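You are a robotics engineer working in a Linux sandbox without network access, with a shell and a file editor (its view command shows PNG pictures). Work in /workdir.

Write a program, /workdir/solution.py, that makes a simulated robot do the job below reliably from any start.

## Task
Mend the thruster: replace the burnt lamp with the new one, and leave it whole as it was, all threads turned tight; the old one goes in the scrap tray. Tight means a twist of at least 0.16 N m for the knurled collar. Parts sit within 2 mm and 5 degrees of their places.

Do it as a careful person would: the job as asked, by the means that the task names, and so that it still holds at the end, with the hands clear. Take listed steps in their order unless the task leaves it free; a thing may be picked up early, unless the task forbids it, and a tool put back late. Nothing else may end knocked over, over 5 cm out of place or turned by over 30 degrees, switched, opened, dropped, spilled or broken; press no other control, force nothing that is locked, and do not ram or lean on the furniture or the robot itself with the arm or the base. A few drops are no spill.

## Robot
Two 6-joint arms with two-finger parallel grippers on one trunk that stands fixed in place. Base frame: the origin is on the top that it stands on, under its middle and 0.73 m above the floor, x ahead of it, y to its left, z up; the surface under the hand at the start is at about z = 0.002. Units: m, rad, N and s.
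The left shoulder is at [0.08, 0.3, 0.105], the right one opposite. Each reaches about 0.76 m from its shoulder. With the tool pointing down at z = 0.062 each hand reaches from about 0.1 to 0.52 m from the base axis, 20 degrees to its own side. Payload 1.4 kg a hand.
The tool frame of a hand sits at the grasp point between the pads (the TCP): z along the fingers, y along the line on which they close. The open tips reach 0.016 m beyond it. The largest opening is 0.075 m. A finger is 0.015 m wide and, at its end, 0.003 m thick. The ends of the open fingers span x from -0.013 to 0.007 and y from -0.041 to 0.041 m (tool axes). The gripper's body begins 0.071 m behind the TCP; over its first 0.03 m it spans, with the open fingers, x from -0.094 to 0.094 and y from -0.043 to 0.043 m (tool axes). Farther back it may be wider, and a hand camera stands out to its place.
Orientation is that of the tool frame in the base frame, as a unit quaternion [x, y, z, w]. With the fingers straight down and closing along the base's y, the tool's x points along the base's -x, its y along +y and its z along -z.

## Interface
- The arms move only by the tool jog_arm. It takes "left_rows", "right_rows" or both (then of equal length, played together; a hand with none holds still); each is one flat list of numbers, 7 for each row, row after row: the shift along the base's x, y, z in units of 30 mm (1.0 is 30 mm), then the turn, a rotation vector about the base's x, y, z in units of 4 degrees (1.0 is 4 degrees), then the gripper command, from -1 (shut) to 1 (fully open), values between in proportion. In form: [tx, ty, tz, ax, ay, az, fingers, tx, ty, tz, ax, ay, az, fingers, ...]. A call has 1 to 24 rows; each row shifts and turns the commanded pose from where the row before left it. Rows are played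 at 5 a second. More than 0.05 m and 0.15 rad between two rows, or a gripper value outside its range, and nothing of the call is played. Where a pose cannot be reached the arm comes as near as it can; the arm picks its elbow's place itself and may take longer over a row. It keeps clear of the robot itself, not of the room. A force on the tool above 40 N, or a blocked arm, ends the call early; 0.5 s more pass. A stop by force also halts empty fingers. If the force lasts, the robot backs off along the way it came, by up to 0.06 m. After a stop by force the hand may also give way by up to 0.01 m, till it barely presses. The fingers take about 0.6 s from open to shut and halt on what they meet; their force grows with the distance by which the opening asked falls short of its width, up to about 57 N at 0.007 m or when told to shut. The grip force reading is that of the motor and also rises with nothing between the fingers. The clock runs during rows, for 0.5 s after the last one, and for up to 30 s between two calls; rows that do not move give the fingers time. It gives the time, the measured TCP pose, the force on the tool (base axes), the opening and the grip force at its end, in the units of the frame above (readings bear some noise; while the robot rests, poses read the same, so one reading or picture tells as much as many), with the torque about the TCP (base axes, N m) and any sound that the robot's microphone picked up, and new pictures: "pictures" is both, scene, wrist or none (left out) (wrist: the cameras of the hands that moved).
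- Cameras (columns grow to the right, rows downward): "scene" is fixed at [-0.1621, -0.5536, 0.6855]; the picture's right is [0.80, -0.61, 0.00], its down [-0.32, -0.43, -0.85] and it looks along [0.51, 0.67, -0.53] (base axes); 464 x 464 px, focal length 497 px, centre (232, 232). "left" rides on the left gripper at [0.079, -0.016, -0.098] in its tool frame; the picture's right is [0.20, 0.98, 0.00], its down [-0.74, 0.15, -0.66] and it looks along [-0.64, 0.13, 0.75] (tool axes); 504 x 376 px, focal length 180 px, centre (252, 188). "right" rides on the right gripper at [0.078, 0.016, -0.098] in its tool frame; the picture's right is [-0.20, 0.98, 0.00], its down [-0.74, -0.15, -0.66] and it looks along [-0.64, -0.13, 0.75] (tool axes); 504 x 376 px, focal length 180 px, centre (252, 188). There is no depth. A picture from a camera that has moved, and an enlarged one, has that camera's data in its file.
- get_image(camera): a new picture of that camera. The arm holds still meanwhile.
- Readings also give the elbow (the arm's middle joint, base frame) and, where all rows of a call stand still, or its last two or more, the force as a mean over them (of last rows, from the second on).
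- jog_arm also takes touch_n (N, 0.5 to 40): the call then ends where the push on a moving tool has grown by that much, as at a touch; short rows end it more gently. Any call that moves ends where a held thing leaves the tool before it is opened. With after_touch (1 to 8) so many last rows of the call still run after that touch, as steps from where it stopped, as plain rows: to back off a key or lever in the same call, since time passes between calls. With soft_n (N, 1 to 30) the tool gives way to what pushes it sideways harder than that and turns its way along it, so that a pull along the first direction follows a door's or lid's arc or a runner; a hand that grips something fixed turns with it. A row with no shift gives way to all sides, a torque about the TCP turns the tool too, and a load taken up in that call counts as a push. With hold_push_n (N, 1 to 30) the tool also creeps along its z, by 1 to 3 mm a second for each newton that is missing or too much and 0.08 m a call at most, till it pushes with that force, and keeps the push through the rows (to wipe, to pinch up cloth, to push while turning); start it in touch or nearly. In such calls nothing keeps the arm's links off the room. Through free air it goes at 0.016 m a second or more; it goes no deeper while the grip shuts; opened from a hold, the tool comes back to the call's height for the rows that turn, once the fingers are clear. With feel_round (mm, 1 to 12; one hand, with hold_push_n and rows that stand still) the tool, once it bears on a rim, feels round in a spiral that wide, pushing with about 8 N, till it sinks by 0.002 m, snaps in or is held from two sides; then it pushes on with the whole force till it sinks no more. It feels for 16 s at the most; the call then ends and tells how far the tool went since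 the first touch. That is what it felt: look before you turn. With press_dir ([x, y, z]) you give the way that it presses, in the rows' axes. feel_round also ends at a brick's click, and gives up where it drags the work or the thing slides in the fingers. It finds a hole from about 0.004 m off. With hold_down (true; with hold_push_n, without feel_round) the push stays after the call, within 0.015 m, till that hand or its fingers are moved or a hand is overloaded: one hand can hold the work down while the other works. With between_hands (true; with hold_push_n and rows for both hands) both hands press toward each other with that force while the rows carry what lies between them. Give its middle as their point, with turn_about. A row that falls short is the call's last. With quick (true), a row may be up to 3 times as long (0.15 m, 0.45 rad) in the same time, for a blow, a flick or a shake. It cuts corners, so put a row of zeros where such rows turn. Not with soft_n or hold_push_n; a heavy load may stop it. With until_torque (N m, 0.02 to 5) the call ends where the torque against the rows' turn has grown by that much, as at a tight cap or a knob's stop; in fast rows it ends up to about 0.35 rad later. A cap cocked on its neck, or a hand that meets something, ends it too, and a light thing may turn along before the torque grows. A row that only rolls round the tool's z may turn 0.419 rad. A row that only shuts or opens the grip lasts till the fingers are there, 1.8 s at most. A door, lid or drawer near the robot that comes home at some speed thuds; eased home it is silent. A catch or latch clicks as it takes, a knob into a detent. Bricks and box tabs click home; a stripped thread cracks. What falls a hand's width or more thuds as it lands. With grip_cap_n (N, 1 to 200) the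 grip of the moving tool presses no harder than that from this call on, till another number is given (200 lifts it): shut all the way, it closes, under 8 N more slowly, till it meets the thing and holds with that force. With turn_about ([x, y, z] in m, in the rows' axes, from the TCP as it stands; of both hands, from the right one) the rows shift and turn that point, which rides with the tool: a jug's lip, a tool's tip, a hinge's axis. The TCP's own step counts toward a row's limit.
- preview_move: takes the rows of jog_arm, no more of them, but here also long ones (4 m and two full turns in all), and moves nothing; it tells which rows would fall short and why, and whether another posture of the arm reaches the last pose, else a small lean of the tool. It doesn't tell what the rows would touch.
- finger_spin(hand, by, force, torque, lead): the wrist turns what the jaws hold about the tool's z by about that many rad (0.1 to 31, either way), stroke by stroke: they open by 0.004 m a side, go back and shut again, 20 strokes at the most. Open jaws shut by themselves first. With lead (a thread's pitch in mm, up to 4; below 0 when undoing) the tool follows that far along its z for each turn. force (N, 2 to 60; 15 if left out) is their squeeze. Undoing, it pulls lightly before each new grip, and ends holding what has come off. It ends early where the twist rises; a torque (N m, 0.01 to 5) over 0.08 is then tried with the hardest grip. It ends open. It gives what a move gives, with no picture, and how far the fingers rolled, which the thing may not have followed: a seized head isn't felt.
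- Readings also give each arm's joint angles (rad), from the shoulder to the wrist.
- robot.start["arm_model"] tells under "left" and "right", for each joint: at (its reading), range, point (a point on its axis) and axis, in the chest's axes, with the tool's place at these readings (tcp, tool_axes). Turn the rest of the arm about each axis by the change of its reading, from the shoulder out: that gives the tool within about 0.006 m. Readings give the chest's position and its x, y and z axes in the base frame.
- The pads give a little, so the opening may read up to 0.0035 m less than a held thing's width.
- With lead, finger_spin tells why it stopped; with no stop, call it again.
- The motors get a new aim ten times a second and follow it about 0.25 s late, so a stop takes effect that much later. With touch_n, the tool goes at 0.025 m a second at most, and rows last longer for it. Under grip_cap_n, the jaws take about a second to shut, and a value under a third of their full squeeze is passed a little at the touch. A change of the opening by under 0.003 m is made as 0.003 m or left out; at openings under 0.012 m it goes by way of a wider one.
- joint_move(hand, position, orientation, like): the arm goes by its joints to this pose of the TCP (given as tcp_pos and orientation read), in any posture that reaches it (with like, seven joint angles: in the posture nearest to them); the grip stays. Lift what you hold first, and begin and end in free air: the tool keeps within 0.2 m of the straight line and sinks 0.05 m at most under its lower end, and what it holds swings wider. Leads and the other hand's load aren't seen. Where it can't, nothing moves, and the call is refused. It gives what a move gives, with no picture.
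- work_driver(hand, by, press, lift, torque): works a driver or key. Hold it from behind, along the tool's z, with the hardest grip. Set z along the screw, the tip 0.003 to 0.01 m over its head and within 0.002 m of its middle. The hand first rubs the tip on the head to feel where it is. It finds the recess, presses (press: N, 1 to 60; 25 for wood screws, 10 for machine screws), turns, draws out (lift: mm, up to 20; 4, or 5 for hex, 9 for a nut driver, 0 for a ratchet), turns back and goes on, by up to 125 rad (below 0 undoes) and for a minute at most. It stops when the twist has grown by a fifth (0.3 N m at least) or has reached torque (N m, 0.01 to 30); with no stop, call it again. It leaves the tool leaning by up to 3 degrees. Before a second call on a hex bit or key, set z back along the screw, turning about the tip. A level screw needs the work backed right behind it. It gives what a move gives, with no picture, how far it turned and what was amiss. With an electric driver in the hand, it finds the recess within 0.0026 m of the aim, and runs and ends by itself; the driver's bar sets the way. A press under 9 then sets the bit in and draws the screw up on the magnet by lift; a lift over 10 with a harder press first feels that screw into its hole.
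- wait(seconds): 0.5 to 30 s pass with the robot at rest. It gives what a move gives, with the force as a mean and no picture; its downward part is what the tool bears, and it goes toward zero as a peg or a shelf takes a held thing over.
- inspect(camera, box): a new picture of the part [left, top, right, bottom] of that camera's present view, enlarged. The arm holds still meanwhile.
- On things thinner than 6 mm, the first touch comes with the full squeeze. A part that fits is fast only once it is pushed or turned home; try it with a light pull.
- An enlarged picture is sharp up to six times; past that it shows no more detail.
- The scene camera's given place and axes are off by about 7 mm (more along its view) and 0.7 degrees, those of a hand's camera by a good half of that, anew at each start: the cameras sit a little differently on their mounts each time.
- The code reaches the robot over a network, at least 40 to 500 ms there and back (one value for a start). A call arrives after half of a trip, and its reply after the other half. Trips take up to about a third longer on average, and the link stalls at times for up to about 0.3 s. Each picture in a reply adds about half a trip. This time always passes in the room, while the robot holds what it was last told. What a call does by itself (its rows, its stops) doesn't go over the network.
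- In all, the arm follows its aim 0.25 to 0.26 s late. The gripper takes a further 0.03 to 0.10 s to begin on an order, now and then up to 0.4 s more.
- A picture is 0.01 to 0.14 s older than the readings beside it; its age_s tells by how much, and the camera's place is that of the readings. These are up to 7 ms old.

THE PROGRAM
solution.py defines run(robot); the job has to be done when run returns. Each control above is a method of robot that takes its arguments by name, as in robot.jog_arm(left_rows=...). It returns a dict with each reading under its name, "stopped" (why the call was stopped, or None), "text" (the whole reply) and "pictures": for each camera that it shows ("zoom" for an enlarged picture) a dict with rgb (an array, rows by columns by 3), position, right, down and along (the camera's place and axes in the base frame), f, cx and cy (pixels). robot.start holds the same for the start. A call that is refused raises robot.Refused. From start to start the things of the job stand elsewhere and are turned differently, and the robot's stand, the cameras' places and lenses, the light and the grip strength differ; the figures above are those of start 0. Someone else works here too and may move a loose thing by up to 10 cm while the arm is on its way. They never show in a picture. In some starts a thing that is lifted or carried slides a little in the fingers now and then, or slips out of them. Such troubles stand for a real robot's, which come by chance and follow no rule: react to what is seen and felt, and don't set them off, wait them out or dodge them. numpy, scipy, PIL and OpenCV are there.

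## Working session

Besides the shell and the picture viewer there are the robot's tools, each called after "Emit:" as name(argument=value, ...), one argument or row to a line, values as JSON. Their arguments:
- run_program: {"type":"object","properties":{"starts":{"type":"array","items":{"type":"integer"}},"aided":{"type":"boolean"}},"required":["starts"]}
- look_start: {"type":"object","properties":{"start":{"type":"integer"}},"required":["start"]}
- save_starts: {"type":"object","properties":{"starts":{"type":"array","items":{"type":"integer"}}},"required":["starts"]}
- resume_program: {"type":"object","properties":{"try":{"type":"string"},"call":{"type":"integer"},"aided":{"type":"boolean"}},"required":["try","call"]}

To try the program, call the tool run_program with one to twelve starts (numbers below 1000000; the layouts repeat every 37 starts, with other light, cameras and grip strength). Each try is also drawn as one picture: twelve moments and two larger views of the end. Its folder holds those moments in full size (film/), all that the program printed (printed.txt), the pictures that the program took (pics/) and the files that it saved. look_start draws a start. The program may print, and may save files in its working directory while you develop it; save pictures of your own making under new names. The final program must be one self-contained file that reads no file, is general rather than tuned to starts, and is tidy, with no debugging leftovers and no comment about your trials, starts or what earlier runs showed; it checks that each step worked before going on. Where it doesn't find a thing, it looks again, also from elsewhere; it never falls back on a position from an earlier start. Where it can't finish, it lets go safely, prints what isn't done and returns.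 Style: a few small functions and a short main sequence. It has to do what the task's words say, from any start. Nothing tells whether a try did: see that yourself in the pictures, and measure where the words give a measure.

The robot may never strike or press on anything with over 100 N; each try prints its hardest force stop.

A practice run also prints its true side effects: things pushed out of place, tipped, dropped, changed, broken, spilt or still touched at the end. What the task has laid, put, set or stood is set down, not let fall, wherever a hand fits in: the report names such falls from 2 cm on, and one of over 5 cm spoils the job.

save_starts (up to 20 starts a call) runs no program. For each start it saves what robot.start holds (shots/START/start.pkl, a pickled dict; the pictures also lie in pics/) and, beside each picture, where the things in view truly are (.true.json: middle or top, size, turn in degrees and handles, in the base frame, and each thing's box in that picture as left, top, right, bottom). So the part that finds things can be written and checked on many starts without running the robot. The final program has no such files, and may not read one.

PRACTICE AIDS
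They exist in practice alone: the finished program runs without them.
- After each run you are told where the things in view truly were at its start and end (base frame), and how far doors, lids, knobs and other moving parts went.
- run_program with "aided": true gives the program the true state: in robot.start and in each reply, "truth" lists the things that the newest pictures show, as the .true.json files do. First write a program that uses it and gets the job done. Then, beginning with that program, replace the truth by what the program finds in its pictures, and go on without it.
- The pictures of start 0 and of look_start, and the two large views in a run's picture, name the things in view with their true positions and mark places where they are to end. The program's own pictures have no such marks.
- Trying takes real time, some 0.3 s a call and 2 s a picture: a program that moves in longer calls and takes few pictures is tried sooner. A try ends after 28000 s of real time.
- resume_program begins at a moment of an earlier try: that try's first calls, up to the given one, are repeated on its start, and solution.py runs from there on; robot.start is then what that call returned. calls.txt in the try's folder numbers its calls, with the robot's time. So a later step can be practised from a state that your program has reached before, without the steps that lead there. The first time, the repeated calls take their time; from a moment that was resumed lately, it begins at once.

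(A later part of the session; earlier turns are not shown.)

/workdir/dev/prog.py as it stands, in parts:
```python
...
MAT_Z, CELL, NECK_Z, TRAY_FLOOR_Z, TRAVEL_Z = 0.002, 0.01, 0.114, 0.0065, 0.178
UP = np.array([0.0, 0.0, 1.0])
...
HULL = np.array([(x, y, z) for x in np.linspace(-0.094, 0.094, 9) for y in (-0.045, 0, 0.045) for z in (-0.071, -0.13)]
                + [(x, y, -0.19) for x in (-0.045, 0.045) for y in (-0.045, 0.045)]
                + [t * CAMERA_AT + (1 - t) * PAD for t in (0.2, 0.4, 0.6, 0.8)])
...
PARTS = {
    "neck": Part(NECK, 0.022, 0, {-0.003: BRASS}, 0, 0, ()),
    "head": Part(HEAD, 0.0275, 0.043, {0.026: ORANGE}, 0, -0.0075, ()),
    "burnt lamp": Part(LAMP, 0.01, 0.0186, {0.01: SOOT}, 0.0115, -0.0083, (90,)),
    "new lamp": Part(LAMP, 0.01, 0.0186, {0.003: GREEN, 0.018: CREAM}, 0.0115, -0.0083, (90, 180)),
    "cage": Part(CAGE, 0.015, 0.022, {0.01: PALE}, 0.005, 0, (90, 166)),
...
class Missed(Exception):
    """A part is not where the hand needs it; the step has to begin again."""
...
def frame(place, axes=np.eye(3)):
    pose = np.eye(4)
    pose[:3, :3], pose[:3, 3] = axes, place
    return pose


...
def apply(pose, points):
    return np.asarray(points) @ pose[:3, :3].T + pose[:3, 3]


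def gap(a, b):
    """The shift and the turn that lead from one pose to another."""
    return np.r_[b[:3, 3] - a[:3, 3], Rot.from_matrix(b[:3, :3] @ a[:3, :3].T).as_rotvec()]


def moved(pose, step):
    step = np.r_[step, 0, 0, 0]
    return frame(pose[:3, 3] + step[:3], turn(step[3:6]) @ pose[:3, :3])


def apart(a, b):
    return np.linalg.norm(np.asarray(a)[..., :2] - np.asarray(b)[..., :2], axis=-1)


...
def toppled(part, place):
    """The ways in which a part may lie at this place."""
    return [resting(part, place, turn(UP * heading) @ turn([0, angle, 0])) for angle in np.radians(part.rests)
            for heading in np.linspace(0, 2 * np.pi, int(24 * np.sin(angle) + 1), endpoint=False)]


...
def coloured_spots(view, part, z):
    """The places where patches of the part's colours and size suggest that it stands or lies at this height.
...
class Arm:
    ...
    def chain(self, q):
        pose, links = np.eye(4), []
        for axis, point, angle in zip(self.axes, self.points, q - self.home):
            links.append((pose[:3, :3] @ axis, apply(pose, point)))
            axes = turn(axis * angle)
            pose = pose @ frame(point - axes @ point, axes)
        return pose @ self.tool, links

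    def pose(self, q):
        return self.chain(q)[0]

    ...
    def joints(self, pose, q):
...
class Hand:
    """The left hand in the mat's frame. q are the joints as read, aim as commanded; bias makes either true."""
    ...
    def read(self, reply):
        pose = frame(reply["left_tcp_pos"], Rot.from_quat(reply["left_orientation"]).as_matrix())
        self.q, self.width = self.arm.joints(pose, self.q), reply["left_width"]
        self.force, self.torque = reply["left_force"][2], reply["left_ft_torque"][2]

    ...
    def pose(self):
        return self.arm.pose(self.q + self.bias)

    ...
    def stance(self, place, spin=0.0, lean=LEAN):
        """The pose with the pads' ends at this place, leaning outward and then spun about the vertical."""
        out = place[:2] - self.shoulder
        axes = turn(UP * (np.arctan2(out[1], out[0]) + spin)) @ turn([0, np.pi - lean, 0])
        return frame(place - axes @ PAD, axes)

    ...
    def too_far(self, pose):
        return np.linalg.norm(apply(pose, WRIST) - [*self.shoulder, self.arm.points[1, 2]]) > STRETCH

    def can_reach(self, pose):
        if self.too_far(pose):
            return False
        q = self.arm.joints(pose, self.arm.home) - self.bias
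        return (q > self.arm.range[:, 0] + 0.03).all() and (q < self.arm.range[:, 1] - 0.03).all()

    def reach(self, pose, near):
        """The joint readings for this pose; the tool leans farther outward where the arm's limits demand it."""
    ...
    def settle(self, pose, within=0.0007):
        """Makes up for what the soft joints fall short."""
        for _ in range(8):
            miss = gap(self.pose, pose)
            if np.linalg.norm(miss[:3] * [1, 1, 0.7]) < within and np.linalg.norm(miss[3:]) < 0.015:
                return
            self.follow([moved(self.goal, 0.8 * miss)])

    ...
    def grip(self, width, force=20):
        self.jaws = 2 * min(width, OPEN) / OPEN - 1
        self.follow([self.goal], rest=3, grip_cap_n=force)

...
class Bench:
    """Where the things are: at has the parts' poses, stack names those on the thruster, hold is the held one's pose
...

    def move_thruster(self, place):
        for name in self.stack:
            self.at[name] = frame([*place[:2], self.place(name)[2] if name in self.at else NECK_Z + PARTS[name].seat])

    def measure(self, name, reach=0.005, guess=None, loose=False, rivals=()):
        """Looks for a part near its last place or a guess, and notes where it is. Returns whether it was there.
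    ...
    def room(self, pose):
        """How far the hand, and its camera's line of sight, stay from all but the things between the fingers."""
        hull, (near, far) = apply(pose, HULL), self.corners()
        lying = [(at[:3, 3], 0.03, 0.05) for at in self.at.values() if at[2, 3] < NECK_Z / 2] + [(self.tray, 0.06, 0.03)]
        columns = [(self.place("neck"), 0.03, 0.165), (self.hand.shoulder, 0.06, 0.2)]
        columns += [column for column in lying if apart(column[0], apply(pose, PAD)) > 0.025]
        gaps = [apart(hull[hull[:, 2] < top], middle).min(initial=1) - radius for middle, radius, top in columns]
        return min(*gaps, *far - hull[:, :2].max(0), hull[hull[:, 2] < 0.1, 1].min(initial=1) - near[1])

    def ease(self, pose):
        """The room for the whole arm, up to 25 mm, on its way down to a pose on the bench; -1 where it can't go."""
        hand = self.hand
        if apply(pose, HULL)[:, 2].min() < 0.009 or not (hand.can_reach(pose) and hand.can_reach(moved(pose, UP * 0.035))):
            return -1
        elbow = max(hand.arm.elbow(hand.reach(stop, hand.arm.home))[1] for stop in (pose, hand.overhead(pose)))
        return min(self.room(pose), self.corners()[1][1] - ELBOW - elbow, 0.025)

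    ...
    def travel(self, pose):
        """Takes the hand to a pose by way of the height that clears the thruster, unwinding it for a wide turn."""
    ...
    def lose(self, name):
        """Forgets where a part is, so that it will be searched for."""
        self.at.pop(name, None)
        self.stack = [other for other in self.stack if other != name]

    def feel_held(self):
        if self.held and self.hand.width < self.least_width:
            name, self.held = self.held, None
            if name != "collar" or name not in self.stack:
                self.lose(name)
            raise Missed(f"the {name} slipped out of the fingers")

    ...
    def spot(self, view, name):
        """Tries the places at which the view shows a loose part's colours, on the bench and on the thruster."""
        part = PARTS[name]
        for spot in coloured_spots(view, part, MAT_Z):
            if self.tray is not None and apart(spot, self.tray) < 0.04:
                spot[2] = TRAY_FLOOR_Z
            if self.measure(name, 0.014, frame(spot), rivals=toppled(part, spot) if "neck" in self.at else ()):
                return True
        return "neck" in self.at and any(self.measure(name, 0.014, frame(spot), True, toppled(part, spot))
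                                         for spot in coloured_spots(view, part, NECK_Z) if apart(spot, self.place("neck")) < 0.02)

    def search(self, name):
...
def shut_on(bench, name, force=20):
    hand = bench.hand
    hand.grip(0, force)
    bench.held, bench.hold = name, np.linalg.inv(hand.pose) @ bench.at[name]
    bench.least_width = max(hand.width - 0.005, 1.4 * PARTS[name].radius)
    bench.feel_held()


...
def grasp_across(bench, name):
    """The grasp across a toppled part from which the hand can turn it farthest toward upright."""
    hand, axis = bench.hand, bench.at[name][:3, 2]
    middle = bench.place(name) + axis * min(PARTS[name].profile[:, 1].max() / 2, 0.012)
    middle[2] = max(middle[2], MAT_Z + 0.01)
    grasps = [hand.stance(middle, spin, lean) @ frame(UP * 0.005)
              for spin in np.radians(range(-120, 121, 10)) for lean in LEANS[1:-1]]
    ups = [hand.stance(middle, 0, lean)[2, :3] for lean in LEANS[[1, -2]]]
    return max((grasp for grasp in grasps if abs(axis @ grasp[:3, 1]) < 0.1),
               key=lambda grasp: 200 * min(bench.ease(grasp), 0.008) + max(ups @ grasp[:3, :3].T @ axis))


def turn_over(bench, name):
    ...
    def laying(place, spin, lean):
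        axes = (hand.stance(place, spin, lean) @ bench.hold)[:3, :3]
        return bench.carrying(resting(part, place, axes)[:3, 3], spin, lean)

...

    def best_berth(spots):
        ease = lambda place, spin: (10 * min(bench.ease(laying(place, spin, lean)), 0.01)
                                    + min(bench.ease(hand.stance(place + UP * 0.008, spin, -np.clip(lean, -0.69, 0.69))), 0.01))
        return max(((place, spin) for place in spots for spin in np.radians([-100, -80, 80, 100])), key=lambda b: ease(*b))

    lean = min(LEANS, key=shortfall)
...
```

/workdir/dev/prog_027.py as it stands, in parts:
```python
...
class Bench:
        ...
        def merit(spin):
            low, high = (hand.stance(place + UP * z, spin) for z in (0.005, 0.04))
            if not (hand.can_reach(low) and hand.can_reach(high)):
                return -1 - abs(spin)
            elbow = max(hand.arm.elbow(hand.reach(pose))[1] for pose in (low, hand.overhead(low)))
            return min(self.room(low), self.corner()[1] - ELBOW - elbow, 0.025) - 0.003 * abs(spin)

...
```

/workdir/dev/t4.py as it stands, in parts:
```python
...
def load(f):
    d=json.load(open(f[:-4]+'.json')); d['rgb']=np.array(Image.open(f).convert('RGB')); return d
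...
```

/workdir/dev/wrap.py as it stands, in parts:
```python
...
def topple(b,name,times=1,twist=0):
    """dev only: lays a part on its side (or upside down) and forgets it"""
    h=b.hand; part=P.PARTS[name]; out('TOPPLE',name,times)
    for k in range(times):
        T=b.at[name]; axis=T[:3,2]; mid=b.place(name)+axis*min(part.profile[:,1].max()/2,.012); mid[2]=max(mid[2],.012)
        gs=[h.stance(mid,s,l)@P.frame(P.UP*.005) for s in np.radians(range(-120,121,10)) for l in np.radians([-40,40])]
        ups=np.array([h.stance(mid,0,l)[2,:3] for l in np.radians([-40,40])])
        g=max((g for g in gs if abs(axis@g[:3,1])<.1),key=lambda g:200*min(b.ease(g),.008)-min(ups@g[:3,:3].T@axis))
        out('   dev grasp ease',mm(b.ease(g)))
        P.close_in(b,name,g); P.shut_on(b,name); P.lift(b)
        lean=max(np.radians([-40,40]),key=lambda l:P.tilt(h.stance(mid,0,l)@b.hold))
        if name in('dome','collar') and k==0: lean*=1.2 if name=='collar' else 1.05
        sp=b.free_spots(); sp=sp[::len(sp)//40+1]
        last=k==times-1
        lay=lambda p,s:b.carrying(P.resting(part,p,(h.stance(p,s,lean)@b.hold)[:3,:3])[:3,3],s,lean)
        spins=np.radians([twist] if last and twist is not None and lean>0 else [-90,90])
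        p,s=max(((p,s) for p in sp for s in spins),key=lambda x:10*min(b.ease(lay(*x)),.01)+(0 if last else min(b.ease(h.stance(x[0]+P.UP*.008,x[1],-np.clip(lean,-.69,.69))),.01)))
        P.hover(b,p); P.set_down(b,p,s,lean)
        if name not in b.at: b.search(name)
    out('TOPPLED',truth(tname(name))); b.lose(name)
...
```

```bash
cd /workdir; python3 - <<'EOF'
p='dev/prog.py'; s=open(p).read()
def rep(a,b):
    global s
    assert s.count(a)==1,(s.count(a),a); s=s.replace(a,b)
rep('''        """Makes up for what the soft joints fall short."""
        for _ in range(8):
            miss = gap(self.pose, pose)
            if np.linalg.norm(miss[:3] * [1, 1, 0.7]) < within and np.linalg.norm(miss[3:]) < 0.015:
                return
''','''        """Makes up for what the soft joints fall short, unless something is in the way."""
        for _ in range(8):
            miss = gap(self.pose, pose)
            there = np.linalg.norm(miss[:3] * [1, 1, 0.7]) < within and np.linalg.norm(miss[3:]) < 0.015
            if there or self.force > self.idle + 8:
                return
''')
rep('''        lying = [(at[:3, 3], 0.03, 0.05) for at in self.at.values() if at[2, 3] < NECK_Z / 2] + [(self.tray, 0.06, 0.03)]
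''','''        lying = [(self.place(name), 0.03, 0.05) for name in self.lying()] + [(self.tray, 0.06, 0.03)]
''')
rep('''    def move_thruster(self, place):''','''    def lying(self):
        return [name for name in self.at if self.place(name)[2] < NECK_Z / 2]

    def move_thruster(self, place):''')
rep('''        if apply(pose, HULL)[:, 2].min() < 0.009 or not (hand.can_reach(pose) and hand.can_reach(moved(pose, UP * 0.035))):
            return -1
''','''        if apply(pose, HULL)[:, 2].min() < 0.009 or not all(map(hand.can_reach, (pose, moved(pose, UP * 0.035)))):
            return -1
''')
rep('''        """Forgets where a part is, so that it will be searched for."""
        self.at.pop(name, None)
        self.stack = [other for other in self.stack if other != name]
''','''        """Forgets where a part is, so that it will be searched for; the collar can't stray from its thread."""
        if name != "collar" or name not in self.stack:
            self.at.pop(name, None)
            self.stack = [other for other in self.stack if other != name]
''')
rep('''            if name != "collar" or name not in self.stack:
                self.lose(name)
            raise Missed(f"the {name} slipped''','''            self.lose(name)
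            raise Missed(f"the {name} slipped''')
rep('''            if self.measure(name, 0.014, frame(spot), rivals=toppled(part, spot) if "neck" in self.at else ()):
                return True
        return "neck" in self.at and any(self.measure(name, 0.014, frame(spot), True, toppled(part, spot))
                                         for spot in coloured_spots(view, part, NECK_Z) if apart(spot, self.place("neck")) < 0.02)
''','''            taken = any(apart(spot, self.place(other)) < 0.024 for other in self.lying() if other != name)
            rivals = toppled(part, spot) if "neck" in self.at else ()
            if not taken and self.measure(name, 0.014, frame(spot), rivals=rivals):
                return True
        aloft = coloured_spots(view, part, NECK_Z) if "neck" in self.at else ()
        return any(self.measure(name, 0.014, frame(spot), True, toppled(part, spot))
                   for spot in aloft if apart(spot, self.place("neck")) < 0.02)
''')
rep('''    hand = bench.hand
    hand.grip(0, force)
    bench.held, bench.hold = name, np.linalg.inv(hand.pose) @ bench.at[name]
    bench.least_width = max(hand.width - 0.005, 1.4 * PARTS[name].radius)
    bench.feel_held()
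''','''    hand, radius = bench.hand, PARTS[name].radius
    hand.grip(0, force)
    if not 1.5 * radius < hand.width < 2 * radius + 0.004:
        hand.grip(hand.width + 0.013)
        bench.lose(name)
        raise Missed(f"the fingers haven't shut on the {name}")
    bench.held, bench.hold, bench.least_width = name, np.linalg.inv(hand.pose) @ bench.at[name], hand.width - 0.005
''')
rep('''    middle[2] = max(middle[2], MAT_Z + 0.01)
    grasps = [hand.stance(middle, spin, lean) @ frame(UP * 0.005)
''','''    middle[2] = max(middle[2], MAT_Z + 0.012)
    grasps = [hand.stance(middle, spin, lean) @ frame([0.012 * max(-lean, 0), 0, 0.005])
''')
rep('''    def best_berth(spots):
        ease = lambda place, spin: (10 * min(bench.ease(laying(place, spin, lean)), 0.01)
                                    + min(bench.ease(hand.stance(place + UP * 0.008, spin, -np.clip(lean, -0.69, 0.69))), 0.01))
        return max(((place, spin) for place in spots for spin in np.radians([-100, -80, 80, 100])), key=lambda b: ease(*b))
''','''    def merit(berth):
        place, spin = berth
        next_grasp = hand.stance(place + UP * 0.01, spin, -np.clip(lean, -0.69, 0.69))
        return 10 * min(bench.ease(laying(place, spin, lean)), 0.01) + min(bench.ease(next_grasp), 0.01)

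    def best_berth(spots):
        return max(((place, spin) for place in spots for spin in np.radians([-100, -80, 80, 100])), key=merit)
''')
open(p,'w').write(s)
p='dev/wrap.py'; s=open(p).read()
rep("mid[2]=max(mid[2],.012)","mid[2]=max(mid[2],.014)")
rep("gs=[h.stance(mid,s,l)@P.frame(P.UP*.005)","gs=[h.stance(mid,s,l)@P.frame([.012*max(-l,0),0,.005])")
open(p,'w').write(s)
EOF
awk 'length>120{print FILENAME": "FNR}' dev/prog.py; python3 -c "import sys; sys.path.insert(0,'dev'); import prog"; grep -n "STEP" runs/027_start6/trace.txt; tail -30 runs/028_start6/trace.txt | cut -c1-200
```

```text
dev/prog.py: 903
1:[0] STEP 0 find the thruster, the new lamp and the scrap tray real 0s thruster body[0.409, 0.114, 0.058]y-71t0
13:[19] STEP 1 take the collar off real 26s thruster body[0.409, 0.114, 0.058]y-71t0
57:[160] STEP 2 take the dome off real 187s thruster body[0.409, 0.114, 0.058]y-71t0
70:[205] STEP 3 take the cage off real 230s thruster body[0.409, 0.114, 0.058]y-71t0
88:[251] STEP 4 put the burnt lamp in the scrap tray real 267s thruster body[0.409, 0.114, 0.058]y-71t0
103:[295] STEP 5 put the new lamp in real 297s thruster body[0.409, 0.114, 0.058]y-71t0
122:[343] STEP 6 put the cage back real 338s thruster body[0.409, 0.114, 0.058]y-71t0
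137:[389] STEP 7 put the dome back real 368s thruster body[0.409, 0.114, 0.058]y-71t0
152:[441] STEP 8 screw the collar tight real 402s thruster body[0.409, 0.114, 0.058]y-71t0
[444]    fit new lamp [278.9 108.5  48.6] d[0.8 0.5 0.2] tilt91@159 sc0.56 hold[-7.6  0.6 17.1][60.6 -0.4]
[444]    spin 0 at [260. 100.   2.] ease 25.0
[446]    set_down [260. 100.   2.] -80 -40
[451]    look True [ -4.1   0.2 -10.9] [-0.3 -0.3  0.6] bias [ 0.5 -2.1  4.7 -0.6  0.4  7.9]
[452]    fit new lamp [253.8  98.   18.3] d[-0.1  0.1  0.6] tilt20@57 sc0.60 hold[-7.2  0.5 16.6][60.4 -0.3]
[457]    steer 5 left 4.6 (-2.9,2.0,9.5|0) (-2.3,1.4,4.9|1) (-2.4,1.4,4.8|3) (-1.5,0.8,4.4|4) (-1.2,0.8,4.6|3)
[458]   let_go new lamp w0.0317 T-0.27 lamp[0.267, 0.089, 0.012]y-92t0
[461]    fit new lamp [256.9  96.1   2. ] d[-3.1 -3.9  0. ]  sc0.56 
[461]    spin 0 at [256.9  96.1   2. ] ease 25.0
[467]    look True [4.6 3.2 9.7] [-0.1 -0.9 -0.9] bias [-0.3 -3.2  3.4  1.1  0.5  6.2]
[468]    fit new lamp [256.7  96.3   3.1] d[-0.2  0.2  1.1] tilt0@-147 sc0.71 
[471]    fit new lamp [256.8  96.1   2.8] d[ 0.1 -0.1 -0.3] tilt0@-122 sc0.58 
[474]    fit new lamp [256.7  95.6   2.9] d[-0.1 -0.5  0.1] tilt0@-157 sc0.62 
[478]   shut_on new lamp w0.019 T0.01 lamp[0.267, 0.089, 0.012]y-92t0
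[487]    steer 9 left -0.0 (-1.9,2.1,-32.9|-0) (-0.2,0.3,-27.8|0) (-0.5,-0.0,-23.7|-1) (-0.0,-0.3,-18.8|-0) (0.3,-0.7,-12.0|-0) (-0.8,0.6,-7.8|-1) (0.1,-0.6,-4.0|-1) (-0.5,0.5,-2.0|-0) (0.5,-0.2,0.0|0
[488]    fit new lamp [258.2  96.5  37.8] d[ 1.   1.1 -0.1] tilt1@-106 sc0.52 hold[ 3.1  0.7 24.9][-15.3  -0.3]
[492]    look True [ 1.2 -1.  -4.4] [-0.3 -0.  -0.3] bias [-0.6 -3.3  4.8 -0.3  0.1  5.9]
[493]    fit new lamp [400.7 119.1 128.1] d[ 0.  -0.2 -0.1] tilt1@28 sc0.54 hold[ 3.   0.6 25. ][-15.3   0.2]
[494]    fit neck [399.  121.5 114. ] d[0.2 0.  0. ]  sc0.55 
[514]    steer 18 left 3.0 (-0.1,1.0,11.6|2) (-0.4,0.1,9.7|1) (0.3,0.5,8.7|5) (-0.2,0.2,7.1|-1) (-0.3,-0.7,3.8|0) (-0.4,0.0,3.2|2) (-0.3,0.0,3.1|3) (-0.3,0.0,3.2|2) (-0.2,0.2,3.1|3) (-0.2,0.2,3.1|4) (
[515]   let_go new lamp w0.0319 T-0.02 lamp[0.409, 0.114, 0.115]y-73t0
[518]    fit new lamp [399.1 121.5 105.7] d[ 0. -0.  0.]  sc0.62 
[518] STEP 6 put the cage back real 156s thruster body[0.409, 0.114, 0.058]y-71t0
[518] TOPPLE cage 2
[518]    dev grasp ease -1.5
[523]    look True [ 5.8  0.6 -4.9] [-0.4 -1.1 -0.1] bias [-1.2 -3.1  5.  -2.3  0.2  5.4]
[524]    fit cage [455.  323.4  -2.1] d[-5.5  3.4 -4.1] tilt2@47 sc0.21 
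[524]    fit cage [455.1 326.1  -3.1] x35 tilt10@-80 sc0.32 
[530]    look True [-4.1  4.6 12.1] [-0.4  1.   0.1] bias [-2.9 -2.1  1.3  1.5 -0.7  4. ]
[531]    fit cage [265.5 184.7   2. ] d[-0.5 -1.3  0. ]  sc0.94 
```

```bash
cd /workdir; sed -n 903p dev/prog.py; cat > solution.py <<'EOF'
import sys; sys.path.insert(0,'/workdir/dev')
import wrap
T=wrap.topple
def run(robot): wrap.run(robot,resume=('027_start6',5),before={5:lambda b:T(b,'new lamp',1,20),6:lambda b:T(b,'cage',2),7:lambda b:T(b,'dome',1,-50),8:lambda b:T(b,'collar',2)})
EOF
```

```text
        return min(rest + 2 * abs(rest - tilt(pose @ bench.hold)) for rest in np.radians([0, *part.rests])) + 9 * too_low
```

Emit:
resume_program(
  try="027_start6",
  call=295,
  aided=true,
)

```text
start 6: the program crashed; ended at 574 s after 169 calls; force stops 0; side effects: none; picture: runs/029_start6/film.png
truly, at the start (base frame, m): thruster body middle [0.409, 0.114, 0.058], turned -71.0 degrees; lamp middle [0.306, 0.143, 0.012], turned -130.0 degrees; thruster dome middle [0.409, 0.114, 0.132], turned -71.0 degrees; knurled collar middle [0.409, 0.114, 0.114], turned -71.0 degrees; scrap top [0.3, 0.283, 0.006], turned -90.0 degrees; landing leg middle [0.441, -0.263, 0.044], turned 180.0 degrees; landing leg middle [0.441, -0.219, 0.044], turned -180.0 degrees; white fuel tank middle [0.34, -0.262, 0.024], turned -90.0 degrees; scrap tray middle [0.3, 0.283, 0.013], turned -90.0 degrees; landing leg middle [0.441, -0.175, 0.044], turned -180.0 degrees; orange fuel tank middle [0.34, -0.202, 0.024], turned -90.0 degrees; moon base middle [0.37, -0.412, 0.037], turned -90.0 degrees; orange fuel tank middle [0.27, -0.262, 0.024], turned -90.0 degrees; landing leg middle [0.441, -0.131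, 0.044], turned -180.0 degrees; leaflet middle [0.644, 0.183, 0.133], turned -90.0 degrees; leaflet middle [0.644, -0.442, 0.133], turned -90.0 degrees
truly, at the end (base frame, m): thruster body middle [0.409, 0.114, 0.058], turned -71.0 degrees; lamp middle [0.409, 0.114, 0.115], turned -96.0 degrees; vane cage middle [0.47, 0.313, 0.013], turned -41.0 degrees; thruster dome middle [0.41, 0.243, 0.02], turned -52.0 degrees; knurled collar middle [0.321, 0.033, 0.01], turned -37.0 degrees; burnt lamp middle [0.303, 0.284, 0.016], turned -45.0 degrees; scrap top [0.3, 0.283, 0.006], turned -90.0 degrees; landing leg middle [0.441, -0.263, 0.044], turned 180.0 degrees; landing leg middle [0.441, -0.219, 0.044], turned -180.0 degrees; white fuel tank middle [0.34, -0.262, 0.024], turned -90.0 degrees; landing leg middle [0.441, -0.175, 0.044], turned -180.0 degrees; orange fuel tank middle [0.34, -0.202, 0.024], turned -90.0 degrees; moon base middle [0.37, -0.412, 0.037], turned -90.0 degrees; orange fuel tank middle [0.27, -0.262, 0.024], turned -90.0 degrees; landing leg middle [0.441, -0.131, 0.044], turned -180.0 degrees; leaflet middle [0.644, 0.183, 0.133], turned -90.0 degrees
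Once more: the new lamp lay toppled.
Can't put the cage back: a place is out of reach. Not done: put the cage back; put the dome back; screw the collar tight
Traceback (most recent call last):
  File "solution.py", line 4, in run
    def run(robot): wrap.run(robot,resume=('027_start6',5),before={5:lambda b:T(b,'new lamp',1,20),6:lambda b:T(b,'cage',2),7:lambda b:T(b,'dome',1,-50),8:lambda b:T(b,'collar',2)})
                    ~~~~~~~~^^^^^^^^^^^^^^^^^^^^^^^^^^^^^^^^^^^^^^^^^^^^^^^^^^^^^^^^^^^^^^^^^^^^^^^^^^^^^^^^^^^^^^^^^^^^^^^^^^^^^^^^^^^^^^^^^^^^^^^^^^^^^^^^^^^^^^^^^^^^^^^^^^^^^^^^^
  File "/workdir/dev/wrap.py", line 123, in run
    else: P.run(spy)
          ~~~~~^^^^^
  File "/workdir/dev/prog.py", line 1068, in run
    withdraw(bench)
    ~~~~~~~~^^^^^^^
  File "/workdir/dev/prog.py", line 1043, in withdraw
    hand.grip(hand.width + 0.013)
    ~~~~~~~~~^^^^^^^^^^^^^^^^^^^^
  File "/workdir/dev/prog.py", line 517, in grip
    self.follow([self.goal], rest=3, grip_cap_n=force)
    ~~~~~~~~~~~^^^^^^^^^^^^^^^^^^^^^^^^^^^^^^^^^^^^^^^
  File "/workdir/dev/prog.py", line 464, in follow
    last, self.aim = self.arm.pose(self.aim), self.reach(pose, self.aim)
                                              ~~~~~~~~~~^^^^^^^^^^^^^^^^
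  File "/workdir/dev/prog.py", line 458, in reach
    raise Trouble("a place is out of reach")
prog.Trouble: a place is out of reach
```

```bash
cd /workdir; cut -c1-220 runs/029_start6/trace.txt
```

```text
[295] STEP 5 put the new lamp in real 0s thruster body[0.409, 0.114, 0.058]y-71t0
[295] TOPPLE new lamp 1
[295]    dev grasp ease 25.0
[301]    look True [-9.8 -2.1 -1.6] [-0.2 -1.6 -0.7] bias [ 0.1 -2.9  3.5  1.2  0.6  7.1]
[302]    fit new lamp [297.7 149.4   0.2] d[ 1.2 -0.5 -1.8] tilt5@155 sc0.64 
[305]    fit new lamp [296.6 149.8   0.3] d[-1.   0.4  0. ] tilt2@169 sc0.67 
[308]    fit new lamp [296.6 149.8   1.5] d[-0.   0.1  1.3] tilt2@178 sc0.47 
[308]    fit new lamp [298.4 150.2   1.1] x35 tilt8@-172 sc0.60 
[313]    settle 5 [-0.9 -1.   3.1] (0.5,2.6,-0.4|-0) (-0.2,2.0,-0.6|0) (0.3,1.1,-0.6|-1) (0.4,-0.8,0.1|0) (0.3,-0.5,0.0|-1) [0.2 0.1 0.1]
[314]   shut_on new lamp w0.0192 T0.02 lamp[0.307, 0.14, 0.012]y-131t1 burnt lamp[0.303, 0.284, 0.016]y-45t0
[323]    steer 9 left -0.6 (-0.8,2.0,-32.4|-1) (-0.8,0.7,-27.8|-1) (-0.1,-0.1,-22.6|-2) (0.3,-0.3,-17.0|0) (0.0,-0.7,-12.4|-1) (0.1,-0.6,-7.6|-0) (-0.0,-0.1,-3.3|-0) (0.1,1.0,-1.0|-1) (-0.2,-0.7,0.6|1)
[324]    fit new lamp [298.9 145.2  36.4] d[ 0.6 -4.4 -0.4] tilt8@169 sc0.56 hold[-15.8   2.4  20.1][33.4 -4.9]
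[324]    spin 15 at [470. 220.   2.] ease 18.2
[329]    look True [ 3.4  4.7 -2.3] [-0.7 -0.2 -0.3] bias [-1.1 -2.6  3.8 -0.3 -0.4  5.5]
[329]    set_down [470. 220.   2.] 20 40
[332]    fit new lamp [480.2 220.7  33.5] d[-2.  -0.6  0.8] tilt74@-166 sc0.61 hold[-14.7   2.1  18.3][34.1 -5.2]
[341]    steer 9 left 4.4 (0.6,-0.9,20.6|0) (1.0,-0.3,18.4|-0) (-0.2,0.1,13.6|0) (-0.2,-1.0,8.0|0) (-0.6,-0.1,5.0|0) (0.8,0.2,4.6|0) (0.9,0.9,4.5|4) (0.7,0.0,4.5|3) (0.7,0.0,4.4|6)
[342]   let_go new lamp w0.0322 T0.02 lamp[0.479, 0.211, 0.012]y98t90 burnt lamp[0.303, 0.284, 0.016]y-45t0
[345]    fit new lamp [478.6 219.6  11.9] d[-0.4 -2.7 -0. ] tilt90@-172 sc0.69 
[345] TOPPLED lamp[0.479, 0.211, 0.012]y98t90 burnt lamp[0.303, 0.284, 0.016]y-45t0
[345] STEP 15
[349]    look True [-0.1  6.1  6.5] [ 0.4 -0.1  0.1] bias [-2.6 -2.1  1.3  1.5 -0.7  4.1]
[350]    fit new lamp [319.6 232.5   2. ] d[ -8.4 -13.5   0. ]  sc0.23 
[350]    fit new lamp [316.2 221.6   7.4] x26 tilt98@89 sc0.41 
[353]    look True [-4.7 -1.4 -0.6] [0.4 0.1 0.1] bias [-1.3 -2.8  1.9  1.8 -0.1  5.4]
[354]    fit new lamp [323.5 250.    2. ] d[-4.5  2.   0. ]  sc0.30 
[354]    fit new lamp [304.9 249.9  23.8] x26 tilt92@1 sc0.33 
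[357]    look True [-6.5 -3.1 -3.3] [ 0.8  0.  -0.2] bias [ 0.8 -2.8  2.7  1.7  0.8  7.4]
[358]    fit new lamp [470.4 218.4   2. ] d[14.4  2.4  0. ]  sc0.38 
[358]    fit new lamp [460.6 217.1  11.8] x26 tilt91@8 sc0.81 
[358]    !! flipped
[358]    grasp across [464.4 217.6  23.5] z [ 0.5  0.1 -0.9] ease 8.3 lamp[0.479, 0.211, 0.012]y98t90 burnt lamp[0.303, 0.284, 0.016]y-45t0
[362]    look True [ 5.2 10.6 -3.8] [-0.6 -0.4 -0.7] bias [-1.2 -2.4  3.3 -0.1 -0.9  5.3]
[363]    fit new lamp [478.5 219.6  11.9] d[-0.5 -0.1  0.3] tilt90@-172 sc0.69 
[366]    fit new lamp [478.8 219.9  11.7] d[ 0.3  0.2 -0.2] tilt90@-172 sc0.62 
[369]    fit new lamp [478.8 219.8  11.8] d[ 0.1 -0.1  0.1] tilt90@-172 sc0.61 
[377]    settle 8 [ 1.9 -1.5  4.6] (-0.8,-0.2,-0.1|1) (-0.8,-0.2,-0.1|-0) (0.5,-0.2,-1.2|0) (0.3,-0.8,-1.0|0) (-1.1,0.2,-0.5|-1) (0.3,-1.3,0.3|1) (-0.8,0.3,-0.3|-1) (1.1,-0.2,0.6|-1) [0.1 0.1 0. ]
[378]   shut_on new lamp w0.019 T-0.02 lamp[0.479, 0.212, 0.012]y104t91 burnt lamp[0.303, 0.284, 0.016]y-45t0
[387]    steer 9 left -0.3 (-1.2,0.7,-33.3|-0) (-0.9,-0.2,-28.7|-1) (-0.2,-0.6,-22.6|-1) (-0.1,-0.2,-18.9|-0) (0.1,-0.4,-14.3|-1) (0.0,0.5,-9.0|-1) (-0.5,0.3,-4.3|-1) (0.4,-0.4,-1.5|0) (0.2,1.1,0.3|0)
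[388]    fit new lamp [478.8 222.1  47.4] d[-0.2  1.2  0.3] tilt91@-172 sc0.55 hold[-6.5  0.5 17. ][60.9  0.7]
[388]    spin 0 at [250. 100.   2.] ease 25.0
[392]    look True [-5.9  1.7  3.2] [ 1.1 -0.4  0. ] bias [ 0.  -3.1  3.1  1.4  0.6  6.5]
[392]    set_down [250. 100.   2.] -80 -40
[397]    look True [ -3.9   0.7 -11.5] [-0.3 -0.3  0.5] bias [ 0.5 -2.   4.6 -0.6  0.3  7.9]
[398]    fit new lamp [243.6  96.9  15.1] d[0.  0.  0.5] tilt20@54 sc0.61 hold[-6.2  0.5 16.6][60.8  0.2]
[403]    steer 5 left 3.7 (-2.4,0.7,7.9|-1) (-0.8,0.8,3.7|2) (-0.7,0.8,3.8|2) (-0.6,0.6,3.8|4) (-0.5,0.7,3.7|5)
[404]   let_go new lamp w0.0317 T-0.1 lamp[0.257, 0.088, 0.012]y-116t0 burnt lamp[0.303, 0.284, 0.016]y-45t0
[407]    fit new lamp [247.6  95.5   2. ] d[-2.4 -4.5  0. ]  sc0.56 
[407]    spin 0 at [247.6  95.5   2. ] ease 25.0
[413]    look True [4.5 3.4 9.8] [-0.1 -1.1 -0.9] bias [-0.1 -3.3  3.3  1.3  0.6  6.3]
[414]    fit new lamp [247.3  95.7   3.2] d[-0.3  0.2  1.2] tilt0@-158 sc0.69 
[417]    fit new lamp [247.5  95.6   2.8] d[ 0.2 -0.2 -0.5] tilt0@-153 sc0.54 
[420]    fit new lamp [247.5  95.5   2.7] d[ 0.  -0.1 -0.1] tilt0@-147 sc0.62 
[423]   shut_on new lamp w0.019 T0.02 lamp[0.257, 0.089, 0.012]y-116t0 burnt lamp[0.303, 0.284, 0.016]y-45t0
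[432]    steer 9 left -0.1 (-1.0,1.6,-33.0|-1) (-0.7,0.2,-28.7|-0) (0.6,0.1,-23.5|-1) (0.1,0.3,-18.9|-1) (0.2,0.0,-13.5|1) (-0.1,0.7,-9.0|-1) (0.2,0.4,-4.8|-1) (0.5,-0.7,-1.0|-1) (-0.2,-0.2,0.1|-1)
[433]    fit new lamp [248.2  95.5  37.6] d[ 0.9  0.3 -0.2] tilt0@-63 sc0.48 hold[ 3.   0.6 25.8][-15.4  -0. ]
[433]    fit new lamp [247.7  95.9  38.4] x35 tilt0@-145 sc0.52 hold[ 3.4  0.5 24.9][-14.9  -0.2]
[437]    look True [ 1.4 -1.  -4.7] [-0.5 -0.1 -0.3] bias [-0.6 -3.4  4.9 -0.4  0.1  5.8]
[438]    fit new lamp [401.6 119.6 126.1] d[ 0.6 -0.3 -0.8] tilt1@2 sc0.48 hold[ 3.   0.5 25.8][-15.4   0.1]
[438]    fit new lamp [401.6 119.6 126.1] x35 tilt1@2 sc0.48 hold[ 3.   0.5 25.8][-15.4   0.1]
[439]    fit neck [398.9 121.5 114. ] d[ 0.1 -0.   0. ]  sc0.56 
[458]    steer 18 left 1.6 (-0.2,-0.4,9.3|2) (-0.1,0.2,8.6|1) (-0.1,0.1,8.1|-1) (-0.2,0.3,3.6|1) (-0.2,-0.0,2.0|2) (-0.2,-0.0,1.8|4) (-0.3,-0.2,1.9|2) (-0.7,-0.6,1.9|4) (-0.7,-0.5,1.8|3) (-0.6,-0.5,1.7|4) (-0.4,-0.1,1.6|
[459]   let_go new lamp w0.0319 T0.01 lamp[0.409, 0.114, 0.115]y-96t0 burnt lamp[0.303, 0.284, 0.016]y-45t0
[462]    fit new lamp [399.3 121.4 105.7] d[ 0.4 -0.1  0. ]  sc0.61 
[462] STEP 6 put the cage back real 119s thruster body[0.409, 0.114, 0.058]y-71t0
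[462] TOPPLE cage 2
[462]    dev grasp ease 8.0
```

```bash
cd /workdir; cat > dev/t24.py <<'EOF'
import sys,pickle,numpy as np
sys.path.insert(0,'/workdir/dev')
import prog as P
np.set_printoptions(precision=3,suppress=True,linewidth=200)
d=pickle.load(open('runs/029_start6/states.pkl','rb'))[6]
h=P.Hand.__new__(P.Hand); h.__dict__.update(d['hand']); b=P.Bench(h); b.__dict__.update(d['bench'])
name='cage'; part=P.PARTS[name]
T=b.at[name]; axis=T[:3,2]; mid=b.place(name)+axis*min(part.profile[:,1].max()/2,.012); mid[2]=max(mid[2],.014)
gs=[(h.stance(mid,s,l)@P.frame([.012*max(-l,0),0,.005]),s,l) for s in np.radians(range(-120,121,10)) for l in np.radians([-40,40])]
ups=np.array([h.stance(mid,0,l)[2,:3] for l in np.radians([-40,40])])
g,s,l=max((g for g in gs if abs(axis@g[0][:3,1])<.1),key=lambda g:200*min(b.ease(g[0]),.008)-min(ups@g[0][:3,:3].T@axis))
print(np.degrees([s,l]),mid, h.arm.range)
def fake(poses,rest=0,**k):
    for p in poses:
        try: q=h.reach(p,h.aim)
        except P.Trouble: print('FAIL',p[:3,3],p[:3,2],h.too_far(p)); raise
        print(p[:3,3],p[:3,2],q,np.degrees(np.linalg.norm(P.gap(p,h.arm.pose(q+h.bias))[3:])).round(1)); h.aim=h.q=q
    return True
h.follow=fake
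b.travel(P.moved(g,P.UP*.04))
EOF
python3 dev/t24.py 2>&1 | tail -50
```

```text
[-90. -40.] [0.461 0.32  0.014] [[-2.583  3.019]
 [-1.536  2.059]
 [ 0.035  3.054]
 [-1.536  1.536]
 [ 0.035  3.107]
 [-2.059  2.059]]
[0.396 0.123 0.193] [ 0.226 -0.122 -0.967] [ 0.496  0.468  0.953  1.442  1.567 -0.103] 0.0
[0.401 0.138 0.193] [ 0.179 -0.073 -0.981] [ 0.473  0.519  0.877  1.518  1.584 -0.205] 0.9
[0.406 0.153 0.193] [ 0.135 -0.021 -0.991] [ 0.455  0.514  0.887  1.52   1.612 -0.303] 4.0
[0.411 0.168 0.193] [ 0.094  0.035 -0.995] [ 0.44   0.505  0.906  1.515  1.65  -0.396] 7.2
[0.416 0.183 0.192] [ 0.058  0.094 -0.994] [ 0.428  0.504  0.918  1.516  1.697 -0.484] 9.7
[0.421 0.198 0.192] [ 0.026  0.156 -0.987] [ 0.418  0.504  0.932  1.516  1.751 -0.567] 12.0
[0.426 0.213 0.192] [-0.     0.218 -0.976] [ 0.409  0.511  0.941  1.521  1.812 -0.647] 13.8
[0.431 0.229 0.192] [-0.022  0.282 -0.959] [ 0.401  0.513  0.963  1.515  1.879 -0.724] 15.5
[0.436 0.244 0.191] [-0.038  0.346 -0.938] [ 0.392  0.526  0.972  1.52   1.947 -0.799] 16.3
[0.441 0.259 0.191] [-0.048  0.409 -0.911] [ 0.383  0.535  0.995  1.515  2.02  -0.873] 17.2
[0.446 0.274 0.191] [-0.053  0.471 -0.881] [ 0.371  0.552  1.008  1.519  2.091 -0.948] 17.2
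[0.451 0.289 0.191] [-0.052  0.531 -0.846] [ 0.357  0.567  1.028  1.518  2.164 -1.026] 16.9
[0.456 0.304 0.191] [-0.045  0.588 -0.808] [ 0.34   0.584  1.049  1.516  2.235 -1.108] 16.0
[0.461 0.319 0.19 ] [-0.032  0.642 -0.766] [ 0.32   0.603  1.066  1.519  2.302 -1.198] 14.3
[0.461 0.319 0.166] [ 0.12   0.649 -0.751] [ 0.316  0.63   1.118  1.481  2.285 -1.206] 0.0
[0.461 0.319 0.141] [ 0.082  0.648 -0.758] [ 0.312  0.665  1.158  1.448  2.268 -1.214] 0.0
[0.461 0.319 0.117] [ 0.044  0.646 -0.762] [ 0.308  0.707  1.187  1.418  2.252 -1.223] 0.0
[0.461 0.319 0.092] [ 0.006  0.644 -0.765] [ 0.304  0.756  1.206  1.392  2.236 -1.233] 0.0
[0.461 0.319 0.068] [-0.032  0.642 -0.766] [ 0.3    0.811  1.214  1.37   2.221 -1.243] 0.0
```

```bash
cd /workdir; tail -4 runs/029_start6/calls.txt | cut -c1-900; python3 - <<'EOF'
import pickle,numpy as np,sys
sys.path.insert(0,'/workdir/dev')
import prog as P
d=pickle.load(open('runs/029_start6/states.pkl','rb'))[6]
print(d['hand']['bias'],d['hand']['q'])
EOF
```

```text
461 568.3 s get_image
462 568.7 s inspect
463 570.4 s jog_arm
464 574.1 s jog_arm
[-0.01104193 -0.06117179  0.08819705 -0.00793316  0.00087348  0.10316165] [ 0.49577178  0.43209449  1.10577543  1.32509548  1.56746065 -0.10330543]
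```

View /workdir/runs/029_start6/film.png

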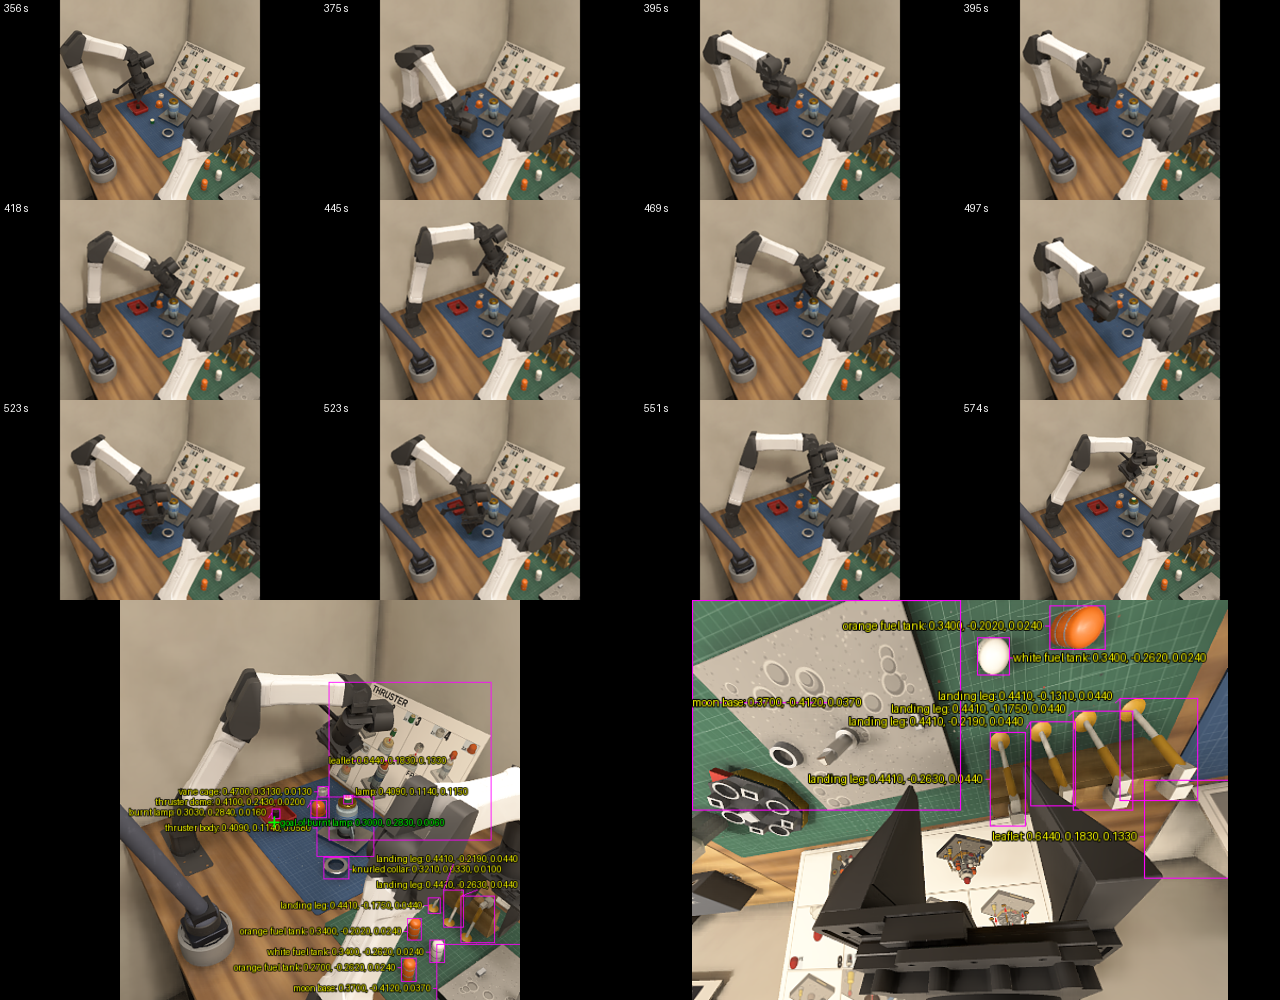

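```bash
cd /workdir; cat >> dev/t24.py <<'EOF'
a=np.array([ 0.496,0.468,0.953,1.442,1.567,-0.103]); c=np.array([ 0.32,0.603,1.066,1.519,2.302,-1.198])
print(h.arm.joints(h.arm.pose(c),a))
for k in range(8):
    c2=c+np.random.randn(6)*.02; print(h.arm.joints(h.arm.pose(c2),a)-c2)
s=pickle.load(open(sorted(__import__('glob').glob('shots/*/start.pkl'))[0],'rb')); print(s.keys()); print(s['left_joint angles'],s['arm_model']['left']['at'],s['arm_model']['left']['axis'])
EOF
python3 dev/t24.py 2>&1 | tail -12; ls runs/029_start6
```

```text
[0.461 0.319 0.068] [-0.032  0.642 -0.766] [ 0.3    0.811  1.214  1.37   2.221 -1.243] 0.0
[ 0.32   1.589  0.2    2.68   2.302 -1.198]
[-0.     0.904 -0.88   1.08  -0.     0.   ]
[ 0. -0.  0. -0.  0. -0.]
[ 0. -0.  0.  0.  0.  0.]
[ 0.  0. -0.  0.  0.  0.]
[-0.     1.03  -0.895  1.203 -0.001  0.   ]
[-0. -0.  0. -0. -0. -0.]
[-0.     0.941 -0.85   1.119 -0.     0.   ]
[-0. -0.  0. -0.  0. -0.]
dict_keys(['stopped', 'text', 't', 'left_tcp_pos', 'left_orientation', 'left_force', 'left_ft_torque', 'left_width', 'left_finger_force', 'left_joint angles', 'left_elbow', 'right_tcp_pos', 'right_orientation', 'right_force', 'right_ft_torque', 'right_width', 'right_finger_force', 'right_joint angles', 'right_elbow', 'chest position', 'chest axes', 'pictures', 'arm_model'])
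[0.007, 0.45, 0.0, 1.309, 1.403, 1.567, 0.007] [0.00646, 0.44995, 0.0, 1.309, 1.40342, 1.56661, 0.00716] [[0.0, 0.0, -1.0], [0.0064, 1.0, 0.0], [0.0, 0.0, 0.0], [0.0064, 1.0, 0.0], [0.0064, 1.0, 0.0], [0.9998, -0.0064, -0.0207], [0.0207, 0.004, 0.9998]]
calls.txt
film
film.png
fits.pkl
looks.pkl
pics
printed.txt
solution.py
states.pkl
trace.txt
```

```bash
cd /workdir; cat > dev/t25.py <<'EOF'
import sys,pickle,numpy as np
sys.path.insert(0,'/workdir/dev')
import prog as P
np.set_printoptions(precision=3,suppress=True,linewidth=200)
d=pickle.load(open('runs/029_start6/states.pkl','rb'))[6]
h=P.Hand.__new__(P.Hand); h.__dict__.update(d['hand']); A=h.arm
for q2 in np.arange(0,1.3,.1):
    q=A.home.copy(); q[2]=q2; now,links=A.chain(q)
    J=np.array([np.r_[np.cross(axis, now[:3, 3] - point), axis] for axis, point in links]).T
    print(round(q2,1),np.linalg.det(J).round(4),np.linalg.norm(P.apply(now,P.WRIST)-[*h.shoulder,A.points[1,2]]).round(3))
print(A.points)
EOF
python3 dev/t25.py
```

```text
0.0 -0.0041 0.482
0.1 -0.0026 0.483
0.2 -0.0008 0.483
0.3 0.0013 0.481
0.4 0.0036 0.479
0.5 0.006 0.475
0.6 0.0086 0.47
0.7 0.0111 0.463
0.8 0.0136 0.456
0.9 0.0159 0.448
1.0 0.018 0.438
1.1 0.0199 0.428
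1.2 0.0214 0.416
[[0.06  0.3   0.064]
 [0.08  0.3   0.105]
 [0.195 0.299 0.343]
 [0.447 0.297 0.349]
 [0.485 0.297 0.274]
 [0.444 0.297 0.24 ]]
```

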